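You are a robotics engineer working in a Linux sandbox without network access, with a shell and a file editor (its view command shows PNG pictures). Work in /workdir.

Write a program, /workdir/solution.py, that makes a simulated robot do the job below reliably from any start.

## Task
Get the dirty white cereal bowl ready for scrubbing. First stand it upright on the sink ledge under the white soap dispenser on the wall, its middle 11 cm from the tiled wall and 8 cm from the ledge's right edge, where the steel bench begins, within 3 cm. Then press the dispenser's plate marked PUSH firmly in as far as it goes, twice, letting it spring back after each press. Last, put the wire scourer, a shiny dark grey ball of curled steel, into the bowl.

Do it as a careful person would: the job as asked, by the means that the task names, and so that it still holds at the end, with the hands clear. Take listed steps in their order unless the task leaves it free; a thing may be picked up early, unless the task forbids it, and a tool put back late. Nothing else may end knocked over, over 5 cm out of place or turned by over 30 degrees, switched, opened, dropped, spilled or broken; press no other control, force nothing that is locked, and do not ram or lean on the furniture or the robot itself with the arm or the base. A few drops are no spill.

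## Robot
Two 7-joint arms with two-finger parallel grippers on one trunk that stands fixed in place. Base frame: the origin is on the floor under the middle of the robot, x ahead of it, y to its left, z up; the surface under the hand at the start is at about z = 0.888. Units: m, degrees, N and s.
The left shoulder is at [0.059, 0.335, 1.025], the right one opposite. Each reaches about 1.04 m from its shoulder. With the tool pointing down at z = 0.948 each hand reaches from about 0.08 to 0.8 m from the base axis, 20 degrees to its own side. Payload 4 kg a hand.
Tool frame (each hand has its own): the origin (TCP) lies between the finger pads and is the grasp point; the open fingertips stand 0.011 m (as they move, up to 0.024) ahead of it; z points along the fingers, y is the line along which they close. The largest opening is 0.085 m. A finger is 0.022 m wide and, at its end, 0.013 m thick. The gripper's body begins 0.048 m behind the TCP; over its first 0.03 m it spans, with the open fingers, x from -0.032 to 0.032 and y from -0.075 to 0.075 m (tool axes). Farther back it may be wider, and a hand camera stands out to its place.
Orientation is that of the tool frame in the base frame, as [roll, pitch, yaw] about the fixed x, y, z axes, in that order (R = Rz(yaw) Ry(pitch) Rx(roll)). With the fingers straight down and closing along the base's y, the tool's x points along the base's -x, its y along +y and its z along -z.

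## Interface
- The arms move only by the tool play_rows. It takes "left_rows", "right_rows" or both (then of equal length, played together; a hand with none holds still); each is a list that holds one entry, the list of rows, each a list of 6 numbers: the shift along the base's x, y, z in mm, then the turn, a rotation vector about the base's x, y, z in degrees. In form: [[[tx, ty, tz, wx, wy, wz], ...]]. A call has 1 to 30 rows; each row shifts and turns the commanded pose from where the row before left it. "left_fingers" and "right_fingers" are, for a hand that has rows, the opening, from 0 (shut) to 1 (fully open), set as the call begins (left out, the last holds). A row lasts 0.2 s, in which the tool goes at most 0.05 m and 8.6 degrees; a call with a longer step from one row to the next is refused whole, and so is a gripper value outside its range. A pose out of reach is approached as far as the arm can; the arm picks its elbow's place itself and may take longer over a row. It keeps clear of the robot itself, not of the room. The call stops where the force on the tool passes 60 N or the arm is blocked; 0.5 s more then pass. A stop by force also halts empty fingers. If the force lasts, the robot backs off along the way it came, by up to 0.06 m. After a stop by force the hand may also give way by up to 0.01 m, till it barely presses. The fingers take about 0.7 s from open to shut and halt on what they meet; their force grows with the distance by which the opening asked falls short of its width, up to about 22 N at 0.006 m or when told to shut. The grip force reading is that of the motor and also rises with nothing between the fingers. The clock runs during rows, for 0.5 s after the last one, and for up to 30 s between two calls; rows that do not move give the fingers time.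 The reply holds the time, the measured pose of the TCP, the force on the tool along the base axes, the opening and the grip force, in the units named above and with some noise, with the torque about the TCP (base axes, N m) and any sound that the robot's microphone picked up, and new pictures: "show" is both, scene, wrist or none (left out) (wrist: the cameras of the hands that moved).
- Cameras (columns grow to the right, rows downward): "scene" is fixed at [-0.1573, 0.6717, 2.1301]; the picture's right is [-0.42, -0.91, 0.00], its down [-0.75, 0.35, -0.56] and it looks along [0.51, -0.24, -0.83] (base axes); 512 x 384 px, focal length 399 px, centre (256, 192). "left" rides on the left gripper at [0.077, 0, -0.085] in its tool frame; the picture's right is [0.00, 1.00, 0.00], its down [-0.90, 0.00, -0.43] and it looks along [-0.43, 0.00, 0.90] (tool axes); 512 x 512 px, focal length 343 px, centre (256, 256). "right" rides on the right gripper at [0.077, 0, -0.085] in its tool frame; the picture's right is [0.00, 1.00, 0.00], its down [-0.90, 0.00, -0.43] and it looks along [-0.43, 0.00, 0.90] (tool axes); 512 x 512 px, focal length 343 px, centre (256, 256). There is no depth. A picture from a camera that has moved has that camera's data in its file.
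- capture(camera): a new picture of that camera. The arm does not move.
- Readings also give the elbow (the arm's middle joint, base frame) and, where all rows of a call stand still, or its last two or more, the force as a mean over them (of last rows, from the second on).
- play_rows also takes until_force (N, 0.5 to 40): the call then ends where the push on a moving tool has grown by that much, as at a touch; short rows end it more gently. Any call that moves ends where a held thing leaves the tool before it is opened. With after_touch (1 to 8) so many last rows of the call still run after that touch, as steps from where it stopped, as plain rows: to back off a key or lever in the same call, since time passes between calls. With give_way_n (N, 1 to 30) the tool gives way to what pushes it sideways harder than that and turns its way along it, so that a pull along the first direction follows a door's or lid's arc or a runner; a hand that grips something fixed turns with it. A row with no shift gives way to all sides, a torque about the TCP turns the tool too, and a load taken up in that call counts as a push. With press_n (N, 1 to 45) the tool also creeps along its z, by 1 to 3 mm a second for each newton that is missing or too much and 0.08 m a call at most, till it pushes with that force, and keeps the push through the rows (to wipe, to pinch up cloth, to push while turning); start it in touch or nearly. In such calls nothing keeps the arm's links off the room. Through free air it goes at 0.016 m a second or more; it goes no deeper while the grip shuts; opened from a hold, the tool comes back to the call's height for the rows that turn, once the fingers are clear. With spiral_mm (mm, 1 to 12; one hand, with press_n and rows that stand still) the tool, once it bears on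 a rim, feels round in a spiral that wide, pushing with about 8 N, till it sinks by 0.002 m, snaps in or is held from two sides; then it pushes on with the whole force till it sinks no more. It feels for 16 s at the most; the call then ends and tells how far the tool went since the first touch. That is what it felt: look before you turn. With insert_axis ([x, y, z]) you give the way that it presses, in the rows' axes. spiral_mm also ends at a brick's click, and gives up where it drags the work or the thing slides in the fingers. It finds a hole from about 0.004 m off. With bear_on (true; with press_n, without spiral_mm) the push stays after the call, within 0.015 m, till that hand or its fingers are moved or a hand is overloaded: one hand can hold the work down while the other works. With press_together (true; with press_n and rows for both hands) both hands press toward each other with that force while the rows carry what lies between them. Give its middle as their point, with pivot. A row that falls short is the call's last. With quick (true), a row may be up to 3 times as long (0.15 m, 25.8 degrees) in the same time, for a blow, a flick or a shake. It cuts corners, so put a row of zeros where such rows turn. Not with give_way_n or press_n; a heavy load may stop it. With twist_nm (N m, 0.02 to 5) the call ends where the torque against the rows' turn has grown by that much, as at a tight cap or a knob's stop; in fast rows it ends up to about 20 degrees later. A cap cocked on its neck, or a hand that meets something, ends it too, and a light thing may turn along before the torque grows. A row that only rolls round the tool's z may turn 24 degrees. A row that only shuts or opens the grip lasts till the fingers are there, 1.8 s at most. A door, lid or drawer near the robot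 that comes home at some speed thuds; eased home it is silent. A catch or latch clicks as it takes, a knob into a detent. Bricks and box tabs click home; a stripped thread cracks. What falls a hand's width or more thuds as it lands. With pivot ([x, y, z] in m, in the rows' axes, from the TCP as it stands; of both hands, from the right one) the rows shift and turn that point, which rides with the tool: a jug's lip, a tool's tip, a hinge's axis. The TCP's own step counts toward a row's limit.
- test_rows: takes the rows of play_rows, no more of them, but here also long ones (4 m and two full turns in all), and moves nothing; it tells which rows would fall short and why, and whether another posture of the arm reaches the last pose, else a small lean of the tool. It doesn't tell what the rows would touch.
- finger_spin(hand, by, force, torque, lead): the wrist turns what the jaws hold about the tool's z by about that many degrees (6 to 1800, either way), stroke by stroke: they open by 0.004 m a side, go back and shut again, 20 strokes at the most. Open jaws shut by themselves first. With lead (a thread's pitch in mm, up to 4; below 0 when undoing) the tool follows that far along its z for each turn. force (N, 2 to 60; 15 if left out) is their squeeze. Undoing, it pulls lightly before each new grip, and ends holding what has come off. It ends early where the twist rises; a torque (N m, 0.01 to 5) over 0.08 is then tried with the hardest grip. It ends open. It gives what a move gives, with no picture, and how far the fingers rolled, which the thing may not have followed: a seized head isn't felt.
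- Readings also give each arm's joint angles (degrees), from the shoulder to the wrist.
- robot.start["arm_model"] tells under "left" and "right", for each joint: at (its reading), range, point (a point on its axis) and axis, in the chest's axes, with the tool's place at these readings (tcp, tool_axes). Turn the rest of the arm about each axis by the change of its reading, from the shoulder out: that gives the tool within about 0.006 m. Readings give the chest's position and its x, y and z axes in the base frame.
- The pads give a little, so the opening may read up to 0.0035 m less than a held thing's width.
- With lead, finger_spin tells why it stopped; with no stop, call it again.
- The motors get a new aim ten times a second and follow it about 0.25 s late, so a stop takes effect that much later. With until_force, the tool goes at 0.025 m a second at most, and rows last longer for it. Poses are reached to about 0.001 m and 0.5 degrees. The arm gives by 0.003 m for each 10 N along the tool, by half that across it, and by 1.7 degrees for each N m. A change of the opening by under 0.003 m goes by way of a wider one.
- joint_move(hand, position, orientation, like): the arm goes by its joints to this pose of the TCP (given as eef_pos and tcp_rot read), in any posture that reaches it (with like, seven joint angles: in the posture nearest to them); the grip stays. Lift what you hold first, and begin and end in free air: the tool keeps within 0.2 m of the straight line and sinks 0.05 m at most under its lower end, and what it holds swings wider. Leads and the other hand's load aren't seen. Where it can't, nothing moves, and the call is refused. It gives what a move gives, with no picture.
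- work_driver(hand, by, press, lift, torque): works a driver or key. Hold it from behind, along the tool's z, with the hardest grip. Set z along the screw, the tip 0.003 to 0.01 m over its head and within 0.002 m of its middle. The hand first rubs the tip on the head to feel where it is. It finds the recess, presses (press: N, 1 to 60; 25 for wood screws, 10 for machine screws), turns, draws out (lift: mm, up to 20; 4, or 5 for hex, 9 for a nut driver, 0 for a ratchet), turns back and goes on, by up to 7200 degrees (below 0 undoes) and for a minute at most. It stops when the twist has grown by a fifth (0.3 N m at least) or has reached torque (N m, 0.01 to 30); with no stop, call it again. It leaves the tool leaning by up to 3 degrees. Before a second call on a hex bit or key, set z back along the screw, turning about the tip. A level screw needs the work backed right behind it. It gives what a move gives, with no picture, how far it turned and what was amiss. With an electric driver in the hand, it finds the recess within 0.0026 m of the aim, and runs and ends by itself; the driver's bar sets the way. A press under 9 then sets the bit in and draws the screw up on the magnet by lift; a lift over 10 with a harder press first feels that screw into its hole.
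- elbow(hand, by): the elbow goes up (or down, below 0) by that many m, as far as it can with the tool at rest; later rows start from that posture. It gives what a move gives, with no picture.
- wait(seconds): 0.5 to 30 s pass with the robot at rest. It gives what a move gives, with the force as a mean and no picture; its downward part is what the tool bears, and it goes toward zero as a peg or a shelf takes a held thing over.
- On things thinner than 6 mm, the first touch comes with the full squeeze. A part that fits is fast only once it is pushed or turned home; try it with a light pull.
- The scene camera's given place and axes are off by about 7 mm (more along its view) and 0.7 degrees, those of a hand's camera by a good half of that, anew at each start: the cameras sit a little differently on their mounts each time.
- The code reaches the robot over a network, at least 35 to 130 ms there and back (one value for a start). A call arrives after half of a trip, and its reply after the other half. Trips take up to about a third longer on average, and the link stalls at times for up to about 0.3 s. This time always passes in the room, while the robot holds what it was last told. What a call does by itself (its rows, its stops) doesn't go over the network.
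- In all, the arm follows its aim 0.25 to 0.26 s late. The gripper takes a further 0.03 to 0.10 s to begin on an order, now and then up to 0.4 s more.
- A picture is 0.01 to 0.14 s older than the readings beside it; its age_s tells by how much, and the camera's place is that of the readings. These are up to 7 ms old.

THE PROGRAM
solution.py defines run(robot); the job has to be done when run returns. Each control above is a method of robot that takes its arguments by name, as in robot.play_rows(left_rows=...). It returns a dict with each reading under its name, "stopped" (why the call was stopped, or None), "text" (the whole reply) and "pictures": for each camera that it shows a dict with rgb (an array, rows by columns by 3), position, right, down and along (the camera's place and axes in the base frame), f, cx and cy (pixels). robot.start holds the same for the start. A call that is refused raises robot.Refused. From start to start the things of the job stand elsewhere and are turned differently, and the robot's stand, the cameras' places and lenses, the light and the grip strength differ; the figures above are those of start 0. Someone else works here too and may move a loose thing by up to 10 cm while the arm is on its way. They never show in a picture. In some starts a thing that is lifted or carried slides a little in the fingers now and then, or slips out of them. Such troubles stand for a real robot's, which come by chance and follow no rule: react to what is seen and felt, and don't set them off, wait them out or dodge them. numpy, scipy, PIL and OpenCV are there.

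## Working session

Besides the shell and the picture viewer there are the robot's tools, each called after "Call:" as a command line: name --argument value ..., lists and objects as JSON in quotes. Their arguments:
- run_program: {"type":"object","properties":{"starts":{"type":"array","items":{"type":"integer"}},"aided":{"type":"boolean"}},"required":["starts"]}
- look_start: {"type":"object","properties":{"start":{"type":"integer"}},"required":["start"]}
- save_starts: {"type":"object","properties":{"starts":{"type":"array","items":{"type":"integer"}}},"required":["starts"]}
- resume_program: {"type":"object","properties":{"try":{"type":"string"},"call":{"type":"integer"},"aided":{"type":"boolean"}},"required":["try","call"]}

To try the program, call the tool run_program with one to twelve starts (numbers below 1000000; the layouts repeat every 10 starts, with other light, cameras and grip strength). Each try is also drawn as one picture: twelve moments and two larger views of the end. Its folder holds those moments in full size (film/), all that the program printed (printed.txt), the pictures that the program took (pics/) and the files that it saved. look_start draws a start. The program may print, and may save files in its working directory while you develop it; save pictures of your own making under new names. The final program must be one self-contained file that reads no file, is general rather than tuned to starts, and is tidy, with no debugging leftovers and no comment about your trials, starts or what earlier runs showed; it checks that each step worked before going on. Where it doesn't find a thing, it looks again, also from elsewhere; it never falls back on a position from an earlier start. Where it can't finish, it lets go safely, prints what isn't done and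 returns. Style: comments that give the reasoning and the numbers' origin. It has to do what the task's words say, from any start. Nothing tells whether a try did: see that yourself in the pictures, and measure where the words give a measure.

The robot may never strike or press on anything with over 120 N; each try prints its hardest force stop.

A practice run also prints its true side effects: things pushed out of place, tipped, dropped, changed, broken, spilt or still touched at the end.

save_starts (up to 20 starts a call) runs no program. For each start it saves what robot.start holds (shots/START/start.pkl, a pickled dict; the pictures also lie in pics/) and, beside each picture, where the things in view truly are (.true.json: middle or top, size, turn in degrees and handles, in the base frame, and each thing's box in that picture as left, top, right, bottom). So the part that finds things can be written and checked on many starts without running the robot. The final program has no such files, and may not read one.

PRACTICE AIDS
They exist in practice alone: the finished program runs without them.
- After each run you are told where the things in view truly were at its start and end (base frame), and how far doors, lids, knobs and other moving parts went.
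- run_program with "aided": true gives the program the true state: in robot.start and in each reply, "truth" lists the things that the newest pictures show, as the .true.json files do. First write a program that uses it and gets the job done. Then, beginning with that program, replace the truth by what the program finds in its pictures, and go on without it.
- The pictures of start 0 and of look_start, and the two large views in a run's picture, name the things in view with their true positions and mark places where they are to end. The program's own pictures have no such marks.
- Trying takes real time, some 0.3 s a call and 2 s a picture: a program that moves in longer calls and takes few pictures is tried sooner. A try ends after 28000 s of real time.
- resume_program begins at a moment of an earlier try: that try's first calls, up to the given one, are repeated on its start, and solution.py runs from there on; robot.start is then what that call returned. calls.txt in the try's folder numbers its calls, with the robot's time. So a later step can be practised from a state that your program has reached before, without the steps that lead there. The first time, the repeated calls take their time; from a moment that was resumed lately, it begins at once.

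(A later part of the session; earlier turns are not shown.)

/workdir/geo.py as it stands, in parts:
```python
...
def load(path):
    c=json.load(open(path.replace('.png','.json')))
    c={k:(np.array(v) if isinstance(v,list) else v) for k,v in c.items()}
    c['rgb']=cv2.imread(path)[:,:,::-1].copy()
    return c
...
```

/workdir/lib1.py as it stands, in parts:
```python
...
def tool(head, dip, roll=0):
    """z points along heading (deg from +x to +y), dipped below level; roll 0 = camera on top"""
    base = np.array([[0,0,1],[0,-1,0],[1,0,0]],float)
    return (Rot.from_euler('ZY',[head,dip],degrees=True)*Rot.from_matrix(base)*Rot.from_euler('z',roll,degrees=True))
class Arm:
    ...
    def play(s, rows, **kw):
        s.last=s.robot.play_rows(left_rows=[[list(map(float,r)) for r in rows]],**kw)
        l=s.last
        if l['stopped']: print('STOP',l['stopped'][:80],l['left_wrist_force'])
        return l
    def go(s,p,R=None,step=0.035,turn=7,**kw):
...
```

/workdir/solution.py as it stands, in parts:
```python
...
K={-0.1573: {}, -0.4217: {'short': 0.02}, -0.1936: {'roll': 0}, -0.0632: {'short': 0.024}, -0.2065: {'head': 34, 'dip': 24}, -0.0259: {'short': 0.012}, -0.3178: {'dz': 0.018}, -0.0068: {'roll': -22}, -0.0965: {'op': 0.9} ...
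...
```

View /workdir/tmp/m.png

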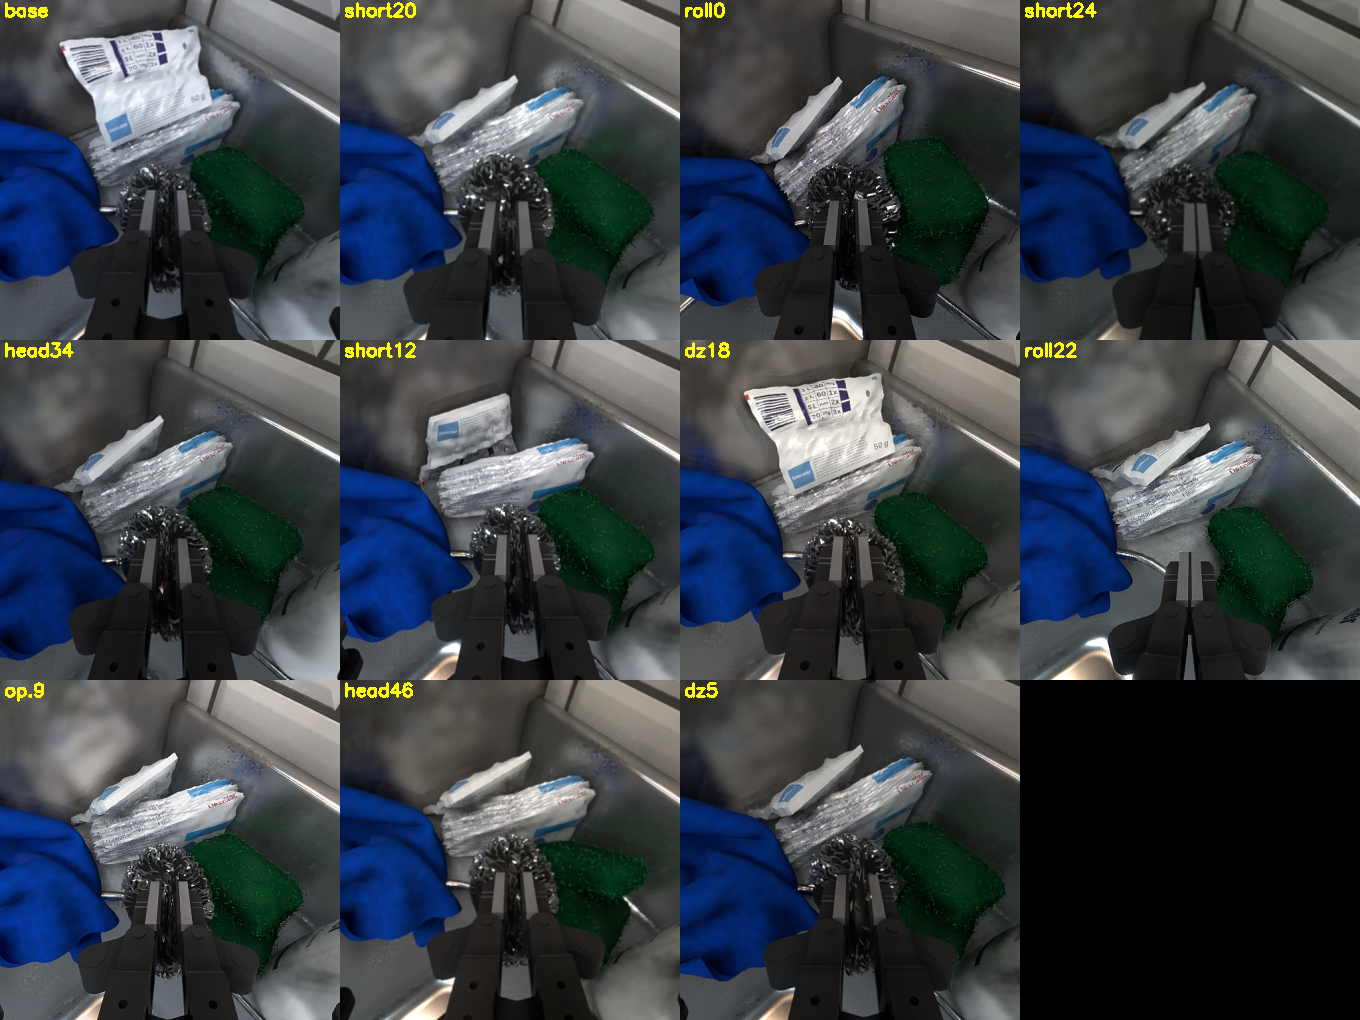

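```bash
cd /workdir
cat > mkvar.py <<'EOF'
import pickle,sys
V=eval(sys.argv[1]); K={}
for i,v in V.items():
    K[round(float(pickle.load(open(f'/workdir/shots/{i}/start.pkl','rb'))['pictures']['scene']['position'][0]),4)]=v
open('/workdir/solution.py','w').write(open('/workdir/lib1.py').read()+f'K={K}\n'+open('/workdir/exp.py').read())
EOF
cat > exp.py <<'EOF'
def T(r,name):
    for t in r['truth']:
        if t['name']==name: return t
def run(robot):
    a=Arm(robot)
    P=dict(d=.008,up=.008,roll=-12,head=33,dip=26,op=.92,ctl=0,side=0,back=1); v=K[round(float(robot.start['pictures']['scene']['position'][0]),4)]; P.update(v); print('VAR',v)
    pad=np.array(T(robot.start,'dish soap dispenser push pad')['handles'][0]); off=pad-[0.796,0.36,1.17]
    q7=robot.start['left_joint angles'][6]
    sg=1 if q7<0 else -1
    a.play([[0,0,-100/24,0,0,-sg*7.5]]*24)
    a.go(np.array([0.47,0.5,1.12])+off,tool(20,40),left_fingers=P['op'])
    a.go(np.array([0.52,0.80,1.05])+off,tool(42,27))
    s=np.array([0.77,1.032,0.905])+off
    ref=[('wire scourer','S',[0.77,1.032,0.905]),('scouring pad','lo',[0.811,0.972,0.894]),('scouring pad','up',[0.831,0.993,0.919]),('microfibre cloth','cl',[0.69,1.102,0.902]),('wad of empty wrappers','wad',[0.82,1.071,0.912]),('empty descaler sachet','sach',[0.814,1.101,0.962]),('cream cleaner bottle','bot',[0.811,0.904,1.028])]
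    def rep(tag):
        o=[]
        for n,k,c in ref:
            d=[np.array(t['centre'])-c-off for t in a.last['truth'] if t['name']==n]
            if d:
                d=min(d,key=np.linalg.norm)*1000
                if np.linalg.norm(d)>.5: o.append(k+'(%.0f %.0f %.0f)'%tuple(d) if k in('S','wad','sach') else k+' %.0f'%np.linalg.norm(d))
            else: o.append(k+'?')
        t=T(a.last,'wire scourer')
        print(tag,' '.join(o),'| in',np.round(a.R.inv().apply(np.array(t['centre'])-a.p)*1000) if t else None,a.last['left_opening'],a.last['left_grip_force'])
    R=tool(P['head'],P['dip'],P['roll']); g=s+R.apply([P['up'],P['side'],-P['d']])
    a.go(g-R.apply([0,0,0.11]),R)
    a.go(g-R.apply([0,0,0.05]),R,show='wrist'); rep('pre')
    if P['ctl']:
        robot.wait(seconds=20); a.play([[0]*6],show='wrist'); rep('waited'); return
    a.go(g,R,step=0.004,until_force=6,show='wrist'); rep('in')
    h=np.radians(P['head']); b=np.array([-np.cos(h),-np.sin(h),0.25])*P['back']
    for op,mm in((.82,1),(.73,2),(.64,3),(.55,4),(.46,5),(.37,6)):
        a.play([list(b*mm)+[0,0,0]],left_fingers=op,show='wrist')
        if op in(.73,.55,.37): rep(op)
    a.go(a.p+[0,0,0.01]-R.apply([0,0,0.03]),step=0.008)
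    for op in(.25,.12): a.play([[0]*6],left_fingers=op)
    a.play([[0]*6]*3,left_fingers=0,show='wrist'); rep('shut')
    robot.wait(seconds=6); a.play([[0]*6],show='wrist'); rep('wait')
EOF
python3 mkvar.py "{0:dict(ctl=1),10:dict(),3:dict(roll=-20),13:dict(d=.013),5:dict(head=28,dip=22),2:dict(head=38,op=.88)}"
```

```text
(no output)
```

Call:
run_program --starts '[0,10,3,13,5,2]' --aided true

```text
start 0: the program ran to its end; ended at 38 s after 7 calls; force stops 0; side effects: none; picture: runs/006_start0/film.png
truly, at the start (base frame, m): cereal bowl middle [0.38, 0.395, 0.914], turned -90.0 degrees; sink ledge top [0.54, 0.395, 0.88], turned -90.0 degrees; dish soap dispenser push pad middle [0.802, 0.36, 1.172], slid to -0.0 (shut 0.0, open 0.012); wire scourer middle [0.77, 1.032, 0.905]; dish brush middle [0.528, -0.33, 0.908], turned 86.0 degrees; teaspoon middle [0.48, -0.435, 0.895], turned -88.0 degrees; ramekin middle [0.595, -0.1, 0.935], turned -90.0 degrees; sponge middle [0.69, -0.25, 0.904]; spoon middle [0.48, 0.02, 0.897], turned -86.0 degrees; dinner plate middle [0.71, -0.48, 0.9], turned -90.0 degrees; top drawer middle [0.354, -0.542, 0.732], slid to 0.0 (shut 0.0, open 0.42)
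truly, at the end (base frame, m): cereal bowl middle [0.38, 0.395, 0.914], turned -90.0 degrees; sink ledge top [0.54, 0.395, 0.88], turned -90.0 degrees; dish soap dispenser push pad middle [0.802, 0.36, 1.172], slid to -0.0 (shut 0.0, open 0.012); wire scourer middle [0.77, 1.032, 0.905]; scouring pad middle [0.811, 0.972, 0.894]; scouring pad middle [0.831, 0.993, 0.919]; microfibre cloth middle [0.69, 1.102, 0.902]; wad of empty wrappers middle [0.82, 1.071, 0.912]; empty descaler sachet middle [0.814, 1.101, 0.962]; cream cleaner bottle middle [0.811, 0.904, 1.028], turned -18.0 degrees; cream cleaner flip lid middle [0.799, 0.936, 1.166], turned to 150.0 degrees (shut 0.0, open 165.0); dish brush middle [0.528, -0.33, 0.908], turned 86.0 degrees; teaspoon middle [0.48, -0.435, 0.895], turned -88.0 degrees; tap heat knob middle [0.808, 0.714, 0.946], turned to -0.0 degrees (shut 0.0, open 60.0); tap lever middle [0.75, 0.688, 0.979], turned to 0.0 degrees (shut 0.0, open 38.0); tap spout middle [0.729, 0.77, 1.199], turned to 0.0 degrees (shut -55.0, open 55.0)
truly, parts that move: dish soap dispenser push pad slides from 0 (shut) to 12 (open) mm: -0 at the start, -0 to -0 on the way, -0 at the end; top drawer slides from 0 (shut) to 420 (open) mm: 0 at the start, 0 to 0 on the way, 0 at the end; tap lever turns from 0 (shut) to 38 (open) degrees: 0 at the start, 0 to 0 on the way, 0 at the end; spray trigger turns from 0 (shut) to 20 (open) degrees: -0 at the start, -0 to -0 on the way, -0 at the end; tap spout turns from -55 (shut) to 55 (open) degrees: 0 at the start, 0 to 0 on the way, 0 at the end; tap heat knob turns from 0 (shut) to 60 (open) degrees: -0 at the start, -0 to -0 on the way, -0 at the end; cream cleaner flip lid turns from 0 (shut) to 165 (open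) degrees: 150 at the start, 150 to 150 on the way, 150 at the end
VAR {'ctl': 1}
pre  | in [-10.   0.  58.] 0.0786 0.0
waited  | in [-9. -1. 58.] 0.0786 0.1

start 10: the program ran to its end; ended at 37 s after 18 calls; force stops 0; side effects: wire scourer is still touched; picture: runs/006_start10/film.png
truly, at the start (base frame, m): cereal bowl middle [0.38, 0.395, 0.914], turned -90.0 degrees; sink ledge top [0.54, 0.395, 0.88], turned -90.0 degrees; dish soap dispenser push pad middle [0.802, 0.36, 1.172], slid to -0.0 (shut 0.0, open 0.012); wire scourer middle [0.77, 1.032, 0.905]; dish brush middle [0.528, -0.33, 0.908], turned 86.0 degrees; teaspoon middle [0.48, -0.435, 0.895], turned -88.0 degrees; ramekin middle [0.595, -0.1, 0.935], turned -90.0 degrees; sponge middle [0.69, -0.25, 0.904]; spoon middle [0.48, 0.02, 0.897], turned -86.0 degrees; dinner plate middle [0.71, -0.48, 0.9], turned -90.0 degrees; top drawer middle [0.354, -0.542, 0.732], slid to 0.0 (shut 0.0, open 0.42)
truly, at the end (base frame, m): cereal bowl middle [0.38, 0.395, 0.914], turned -90.0 degrees; sink ledge top [0.54, 0.395, 0.88], turned -90.0 degrees; dish soap dispenser push pad middle [0.802, 0.36, 1.172], slid to -0.0 (shut 0.0, open 0.012); wire scourer middle [0.737, 1.012, 0.929]; microfibre cloth middle [0.699, 1.092, 0.899]; scouring pad middle [0.811, 0.973, 0.894]; scouring pad middle [0.831, 0.994, 0.919]; wad of empty wrappers middle [0.822, 1.071, 0.912]; empty descaler sachet middle [0.804, 1.118, 0.921]; cream cleaner bottle middle [0.811, 0.904, 1.028], turned -18.0 degrees; cream cleaner flip lid middle [0.799, 0.936, 1.166], turned to 150.0 degrees (shut 0.0, open 165.0); dish brush middle [0.528, -0.33, 0.908], turned 86.0 degrees; teaspoon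 middle [0.48, -0.435, 0.895], turned -88.0 degrees; tap heat knob middle [0.808, 0.714, 0.946], turned to -0.0 degrees (shut 0.0, open 60.0); tap lever middle [0.75, 0.688, 0.979], turned to 0.0 degrees (shut 0.0, open 38.0); tap spout middle [0.729, 0.77, 1.199], turned to 0.0 degrees (shut -55.0, open 55.0)
truly, parts that move: dish soap dispenser push pad slides from 0 (shut) to 12 (open) mm: -0 at the start, -0 to -0 on the way, -0 at the end; top drawer slides from 0 (shut) to 420 (open) mm: 0 at the start, 0 to 0 on the way, 0 at the end; tap lever turns from 0 (shut) to 38 (open) degrees: 0 at the start, 0 to 0 on the way, 0 at the end; spray trigger turns from 0 (shut) to 20 (open) degrees: -0 at the start, -0 to -0 on the way, -0 at the end; tap spout turns from -55 (shut) to 55 (open) degrees: 0 at the start, 0 to 0 on the way, 0 at the end; tap heat knob turns from 0 (shut) to 60 (open) degrees: -0 at the start, -0 to -0 on the way, -0 at the end; cream cleaner flip lid turns from 0 (shut) to 165 (open) degrees: 150 at the start, 150 to 150 on the way, 150 at the end
VAR {}
pre  | in [-9. -1. 56.] 0.0782 0.1
in S(1 1 0) lo 1 up 2 cl 5 wad(1 0 0) sach(0 1 0) | in [-5.  1. 11.] 0.0782 0.5
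0.73 S(1 1 0) lo 1 up 1 cl 11 wad(3 1 0) sach(1 2 0) | in [-5.  2. 13.] 0.0615 0.7
0.55 S(-3 -1 1) lo 1 up 1 cl 13 wad(2 0 0) sach(-9 17 -41) | in [-4.  2. 16.] 0.0468 2.1
0.37 S(-10 -5 3) lo 1 up 1 cl 14 wad(2 0 0) sach(-10 17 -41) | in [-4.  1. 19.] 0.0252 7.9
shut S(-32 -20 24) lo 1 up 1 cl 14 wad(2 0 0) sach(-10 17 -41) | in [-6.  0. 20.] 0.0141 25.0
wait S(-33 -20 24) lo 1 up 1 cl 14 wad(2 0 0) sach(-10 17 -41) | in [-6. -0. 20.] 0.0141 24.0

start 3: the program ran to its end; ended at 37 s after 18 calls; force stops 0; side effects: wire scourer is still touched; picture: runs/006_start3/film.png
truly, at the start (base frame, m): cereal bowl middle [0.356, 0.345, 0.914], turned -90.0 degrees; sink ledge top [0.54, 0.345, 0.88], turned -90.0 degrees; dish soap dispenser push pad middle [0.802, 0.31, 1.172], slid to -0.0 (shut 0.0, open 0.012); wire scourer middle [0.77, 0.982, 0.905]; dish brush middle [0.528, -0.38, 0.908], turned 86.0 degrees; teaspoon middle [0.48, -0.485, 0.895], turned -88.0 degrees; ramekin middle [0.595, -0.15, 0.935], turned -90.0 degrees; spoon middle [0.48, -0.03, 0.897], turned -86.0 degrees; sponge middle [0.69, -0.3, 0.904]
truly, at the end (base frame, m): cereal bowl middle [0.356, 0.345, 0.914], turned -90.0 degrees; sink ledge top [0.54, 0.345, 0.88], turned -90.0 degrees; dish soap dispenser push pad middle [0.802, 0.31, 1.172], slid to -0.0 (shut 0.0, open 0.012); wire scourer middle [0.742, 0.963, 0.928]; microfibre cloth middle [0.7, 1.041, 0.899]; scouring pad middle [0.811, 0.923, 0.894]; scouring pad middle [0.831, 0.943, 0.919]; wad of empty wrappers middle [0.824, 1.022, 0.912]; empty descaler sachet middle [0.813, 1.069, 0.924]; cream cleaner bottle middle [0.811, 0.854, 1.028], turned -18.0 degrees; cream cleaner flip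 lid middle [0.799, 0.886, 1.166], turned to 150.0 degrees (shut 0.0, open 165.0); dish brush middle [0.528, -0.38, 0.908], turned 86.0 degrees; tap heat knob middle [0.808, 0.664, 0.946], turned to -0.0 degrees (shut 0.0, open 60.0); teaspoon middle [0.48, -0.485, 0.895], turned -88.0 degrees; tap lever middle [0.75, 0.638, 0.979], turned to 0.0 degrees (shut 0.0, open 38.0); tap spout middle [0.729, 0.72, 1.199], turned to 0.0 degrees (shut -55.0, open 55.0)
truly, parts that move: dish soap dispenser push pad slides from 0 (shut) to 12 (open) mm: -0 at the start, -0 to -0 on the way, -0 at the end; tap lever turns from 0 (shut) to 38 (open) degrees: 0 at the start, 0 to 0 on the way, 0 at the end; spray trigger turns from 0 (shut) to 20 (open) degrees: -0 at the start, -0 to -0 on the way, -0 at the end; tap spout turns from -55 (shut) to 55 (open) degrees: 0 at the start, 0 to 0 on the way, 0 at the end; tap heat knob turns from 0 (shut) to 60 (open) degrees: -0 at the start, -0 to -0 on the way, -0 at the end; cream cleaner flip lid turns from 0 (shut) to 165 (open) degrees: 150 at the start, 150 to 150 on the way, 150 at the end
VAR {'roll': -20}
pre  | in [-6. -0. 58.] 0.0786 0.0
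in S(4 1 1) lo 1 up 2 cl 7 wad(4 -0 0) sach(3 34 -34) | in [-7.  3. 13.] 0.0786 0.1
0.73 S(4 3 1) lo 1 cl 13 wad(4 1 0) sach(0 19 -38) | in [-5.  1. 16.] 0.0632 0.9
0.55 S(1 1 1) lo 1 cl 18 wad(4 1 0) sach(0 18 -38) | in [-5.  2. 20.] 0.0451 2.2
0.37 S(-6 -4 2) lo 1 cl 16 wad(4 1 0) sach(-1 18 -38) | in [-6.  2. 23.] 0.0308 4.1
shut S(-28 -19 23) lo 1 cl 15 wad(4 1 0) sach(-1 18 -38) | in [-7.  2. 24.] 0.0107 34.4
wait S(-28 -19 23) lo 1 cl 15 wad(4 1 0) sach(-1 18 -38) | in [-7.  2. 24.] 0.0104 34.8

start 13: the program ran to its end; ended at 38 s after 18 calls; force stops 0; side effects: wire scourer is still touched; picture: runs/006_start13/film.png
truly, at the start (base frame, m): cereal bowl middle [0.356, 0.345, 0.914], turned -90.0 degrees; sink ledge top [0.54, 0.345, 0.88], turned -90.0 degrees; dish soap dispenser push pad middle [0.802, 0.31, 1.172], slid to -0.0 (shut 0.0, open 0.012); wire scourer middle [0.77, 0.982, 0.905]; dish brush middle [0.528, -0.38, 0.908], turned 86.0 degrees; teaspoon middle [0.48, -0.485, 0.895], turned -88.0 degrees; ramekin middle [0.595, -0.15, 0.935], turned -90.0 degrees; spoon middle [0.48, -0.03, 0.897], turned -86.0 degrees; sponge middle [0.69, -0.3, 0.904]
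truly, at the end (base frame, m): cereal bowl middle [0.356, 0.345, 0.914], turned -90.0 degrees; sink ledge top [0.54, 0.345, 0.88], turned -90.0 degrees; dish soap dispenser push pad middle [0.802, 0.31, 1.172], slid to -0.0 (shut 0.0, open 0.012); wire scourer middle [0.739, 0.961, 0.925]; scouring pad middle [0.813, 0.921, 0.894]; microfibre cloth middle [0.691, 1.047, 0.9]; scouring pad middle [0.832, 0.943, 0.919]; wad of empty wrappers middle [0.821, 1.024, 0.912]; cream cleaner bottle middle [0.811, 0.854, 1.028], turned -18.0 degrees; empty descaler sachet middle [0.816, 1.071, 0.92]; cream cleaner flip lid middle [0.799, 0.886, 1.166], turned to 150.0 degrees (shut 0.0, open 165.0); dish brush middle [0.528, -0.38, 0.908], turned 86.0 degrees; tap heat knob middle [0.808, 0.664, 0.946], turned to -0.0 degrees (shut 0.0, open 60.0); teaspoon middle [0.48, -0.485, 0.895], turned -88.0 degrees; tap lever middle [0.75, 0.638, 0.979], turned to 0.0 degrees (shut 0.0, open 38.0); tap spout middle [0.729, 0.72, 1.199], turned to 0.0 degrees (shut -55.0, open 55.0)
truly, parts that move: dish soap dispenser push pad slides from 0 (shut) to 12 (open) mm: -0 at the start, -0 to -0 on the way, -0 at the end; tap lever turns from 0 (shut) to 38 (open) degrees: 0 at the start, 0 to 0 on the way, 0 at the end; spray trigger turns from 0 (shut) to 20 (open) degrees: -0 at the start, -0 to -0 on the way, -0 at the end; tap spout turns from -55 (shut) to 55 (open) degrees: 0 at the start, 0 to 0 on the way, 0 at the end; tap heat knob turns from 0 (shut) to 60 (open) degrees: -0 at the start, -0 to -0 on the way, -0 at the end; cream cleaner flip lid turns from 0 (shut) to 165 (open) degrees: 150 at the start, 150 to 150 on the way, 150 at the end
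VAR {'d': 0.013}
pre  | in [-9.  1. 64.] 0.0782 0.1
in S(1 -0 0) lo 1 up 2 cl 5 | in [-7. -1. 14.] 0.0782 0.3
0.73 S(2 -1 0) lo 2 up 1 cl 5 wad(1 1 0) sach(-2 2 -1) | in [-7.  1. 17.] 0.0622 0.7
0.55 S(-1 -3 0) lo 2 up 1 cl 5 wad(1 2 0) sach(-3 3 -3) | in [-6.  1. 20.] 0.0476 2.0
0.37 S(-9 -7 2) lo 2 up 1 cl 5 wad(1 3 0) sach(2 20 -42) | in [-7.  1. 23.] 0.0325 3.4
shut S(-31 -21 21) lo 2 up 1 cl 5 wad(1 3 0) sach(2 20 -42) | in [-9.  0. 25.] 0.0157 15.5
wait S(-31 -21 20) lo 2 up 1 cl 5 wad(1 3 0) sach(2 20 -42) | in [-10.   0.  25.] 0.015 15.0

start 5: the program ran to its end; ended at 40 s after 18 calls; force stops 0; side effects: wire scourer is still touched; picture: runs/006_start5/film.png
truly, at the start (base frame, m): cereal bowl middle [0.4, 0.345, 0.914], turned -90.0 degrees; sink ledge top [0.59, 0.345, 0.88], turned -90.0 degrees; dish soap dispenser push pad middle [0.852, 0.31, 1.172], slid to -0.0 (shut 0.0, open 0.012); wire scourer middle [0.82, 0.982, 0.905]; dish brush middle [0.578, -0.38, 0.908], turned 86.0 degrees; teaspoon middle [0.53, -0.485, 0.895], turned -88.0 degrees; ramekin middle [0.645, -0.15, 0.935], turned -90.0 degrees; spoon middle [0.53, -0.03, 0.897], turned -86.0 degrees; sponge middle [0.74, -0.3, 0.904]
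truly, at the end (base frame, m): cereal bowl middle [0.4, 0.345, 0.914], turned -90.0 degrees; sink ledge top [0.59, 0.345, 0.88], turned -90.0 degrees; dish soap dispenser push pad middle [0.852, 0.31, 1.172], slid to -0.0 (shut 0.0, open 0.012); wire scourer middle [0.792, 0.962, 0.927]; microfibre cloth middle [0.748, 1.042, 0.899]; scouring pad middle [0.862, 0.921, 0.894]; scouring pad middle [0.882, 0.944, 0.918]; wad of empty wrappers middle [0.872, 1.02, 0.912]; empty descaler sachet middle [0.865, 1.07, 0.92]; cream cleaner bottle middle [0.861, 0.854, 1.028], turned -18.0 degrees; cream cleaner flip lid middle [0.849, 0.886, 1.166], turned to 150.0 degrees (shut 0.0, open 165.0); tap heat knob middle [0.858, 0.664, 0.946], turned to -0.0 degrees (shut 0.0, open 60.0); dish brush middle [0.578, -0.38, 0.908], turned 86.0 degrees; tap lever middle [0.8, 0.638, 0.979], turned to 0.0 degrees (shut 0.0, open 38.0); teaspoon middle [0.53, -0.485, 0.895], turned -88.0 degrees; tap spout middle [0.779, 0.72, 1.199], turned to 0.0 degrees (shut -55.0, open 55.0)
truly, parts that move: dish soap dispenser push pad slides from 0 (shut) to 12 (open) mm: -0 at the start, -0 to -0 on the way, -0 at the end; tap lever turns from 0 (shut) to 38 (open) degrees: 0 at the start, 0 to 0 on the way, 0 at the end; spray trigger turns from 0 (shut) to 20 (open) degrees: -0 at the start, -0 to -0 on the way, -0 at the end; tap spout turns from -55 (shut) to 55 (open) degrees: 0 at the start, 0 to 0 on the way, 0 at the end; tap heat knob turns from 0 (shut) to 60 (open) degrees: -0 at the start, -0 to -0 on the way, -0 at the end; cream cleaner flip lid turns from 0 (shut) to 165 (open) degrees: 150 at the start, 150 to 150 on the way, 150 at the end
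VAR {'head': 28, 'dip': 22}
pre  | in [-7.  3. 57.] 0.0782 0.0
in S(6 -0 0) lo 1 up 3 cl 8 wad(3 -0 0) sach(1 1 -1) | in [-5. -0. 13.] 0.0782 0.1
0.73 S(8 -1 0) lo 1 up 2 cl 14 wad(3 -0 0) sach(1 1 -1) | in [-4.  1. 16.] 0.0612 1.2
0.55 S(4 -3 1) lo 1 up 2 cl 14 wad(2 -1 0) sach(0 1 -2) | in [-4.  1. 19.] 0.0453 2.1
0.37 S(-4 -8 2) lo 1 up 2 cl 13 wad(2 -1 0) sach(1 19 -42) | in [-5.  1. 22.] 0.0315 4.2
shut S(-28 -20 22) lo 1 up 2 cl 13 wad(2 -1 0) sach(1 19 -42) | in [-6. -0. 23.] 0.012 33.8
wait S(-28 -20 22) lo 1 up 2 cl 13 wad(2 -1 0) sach(1 19 -42) | in [-6. -0. 23.] 0.012 33.8

start 2: the program ran to its end; ended at 38 s after 18 calls; force stops 0; side effects: wire scourer is still touched; picture: runs/006_start2/film.png
truly, at the start (base frame, m): cereal bowl middle [0.355, 0.273, 0.914], turned 179.0 degrees; sink ledge top [0.59, 0.295, 0.88], turned -90.0 degrees; dish soap dispenser push pad middle [0.852, 0.26, 1.172], slid to -0.0 (shut 0.0, open 0.012); wire scourer middle [0.82, 0.932, 0.905]; dish brush middle [0.578, -0.43, 0.908], turned 86.0 degrees; teaspoon middle [0.53, -0.535, 0.895], turned -88.0 degrees; spoon middle [0.53, -0.08, 0.897], turned -86.0 degrees; ramekin middle [0.645, -0.2, 0.935], turned -90.0 degrees; sponge middle [0.74, -0.35, 0.904]
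truly, at the end (base frame, m): cereal bowl middle [0.355, 0.273, 0.914], turned 179.0 degrees; dish soap dispenser push pad middle [0.852, 0.26, 1.172], slid to -0.0 (shut 0.0, open 0.012); wire scourer middle [0.791, 0.907, 0.929]; scouring pad middle [0.866, 0.871, 0.894]; scouring pad middle [0.887, 0.893, 0.919]; microfibre cloth middle [0.74, 0.999, 0.901]; wad of empty wrappers middle [0.87, 0.972, 0.912]; empty descaler sachet middle [0.855, 1.017, 0.922]; cream cleaner bottle middle [0.861, 0.804, 1.028], turned -18.0 degrees; cream cleaner flip lid middle [0.849, 0.836, 1.166], turned to 150.0 degrees (shut 0.0, open 165.0); dish brush middle [0.578, -0.43, 0.908], turned 86.0 degrees; tap lever middle [0.8, 0.588, 0.979], turned to 0.0 degrees (shut 0.0, open 38.0); tap spout middle [0.779, 0.67, 1.199], turned to 0.0 degrees (shut -55.0, open 55.0); teaspoon middle [0.53, -0.535, 0.895], turned -88.0 degrees; spoon middle [0.53, -0.08, 0.897], turned -86.0 degrees; ramekin middle [0.645, -0.2, 0.935], turned -90.0 degrees
truly, parts that move: dish soap dispenser push pad slides from 0 (shut) to 12 (open) mm: -0 at the start, -0 to -0 on the way, -0 at the end; tap lever turns from 0 (shut) to 38 (open) degrees: 0 at the start, 0 to 0 on the way, 0 at the end; spray trigger turns from 0 (shut) to 20 (open) degrees: -0 at the start, -0 to -0 on the way, -0 at the end; tap spout turns from -55 (shut) to 55 (open) degrees: 0 at the start, 0 to 0 on the way, 0 at the end; cream cleaner flip lid turns from 0 (shut) to 165 (open) degrees: 150 at the start, 150 to 150 on the way, 150 at the end
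VAR {'head': 38, 'op': 0.88}
pre  | in [-8.  0. 57.] 0.075 0.1
in S(2 0 0) lo 5 up 7 cl 2 | in [-6.  2. 10.] 0.075 0.0
0.73 S(2 -1 0) lo 5 up 6 cl 3 sach(0 1 0) | in [-5.  1. 13.] 0.0604 0.7
0.55 S(-1 -3 1) lo 5 up 6 cl 3 wad(0 1 0) sach(-9 16 -40) | in [-5.  1. 16.] 0.0459 2.0
0.37 S(-7 -9 2) lo 5 up 6 cl 3 wad(0 1 0) sach(-9 16 -40) | in [-5.  1. 19.] 0.0298 6.0
shut S(-29 -25 24) lo 5 up 6 cl 3 wad(0 1 0) sach(-9 16 -40) | in [-7.  0. 19.] 0.0142 24.3
wait S(-29 -25 24) lo 5 up 6 cl 3 wad(0 1 0) sach(-9 16 -40) | in [-7.  0. 19.] 0.0142 24.3
```

```bash
cd /workdir
ls runs/005_start0/film; python3 -c "
import cv2,numpy as np,glob
ims=[]
for s in [0,4,10,13]:
    f=sorted(glob.glob(f'/workdir/runs/005_start{s}/film/*'))
    f=[x for x in f if 'scene' in x or 1]
    im=cv2.imread('/workdir/runs/005_start%d/film.png'%s)[400:600,960:1280]
    ims.append(cv2.resize(im[40:170,20:130],None,fx=3,fy=3,interpolation=cv2.INTER_CUBIC))
cv2.imwrite('/workdir/tmp/m.png',np.hstack(ims))
"
```

```text
00_0s.png
01_0s.png
02_5s.png
03_5s.png
04_12s.png
05_12s.png
06_19s.png
07_19s.png
08_26s.png
09_26s.png
10_30s.png
11_30s.png
```

View /workdir/tmp/m.png

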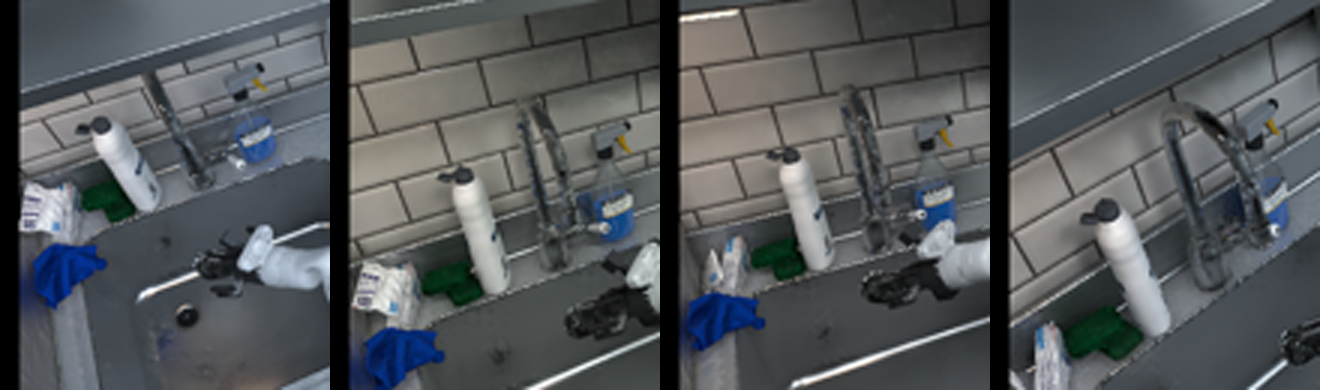

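```bash
cd /workdir; python3 - <<'EOF'
s=open('exp.py').read()
s=s.replace("P=dict(d=.008,up=.008,roll=-12,head=33,dip=26,op=.92,ctl=0,side=0,back=1)","P=dict(d=.011,up=.012,roll=-8,head=37,dip=27,op=.95,ctl=0,side=0,sq=.35,hold=2,rise=.5)")
i=s.index("    h=np.radians(P['head'])")
s=s[:i]+'''    h=np.radians(P['head']); b=np.array([-np.cos(h),-np.sin(h),P['rise']])
    a.play([list(b*mm)+[0,0,0] for mm in [0]*P['hold']+[3,5,8,10,10]],left_fingers=P['sq'],show='wrist'); rep('out')
    a.play([[0]*6]*3,left_fingers=0,show='wrist'); rep('shut')
    robot.wait(seconds=8); a.play([[0]*6],show='wrist'); rep('wait')
'''
open('exp.py','w').write(s)
EOF
python3 mkvar.py "{0:dict(),10:dict(hold=1),3:dict(up=.016,d=.008),13:dict(d=.015),5:dict(side=.004),2:dict(rise=1)}"
```

```text
(no output)
```

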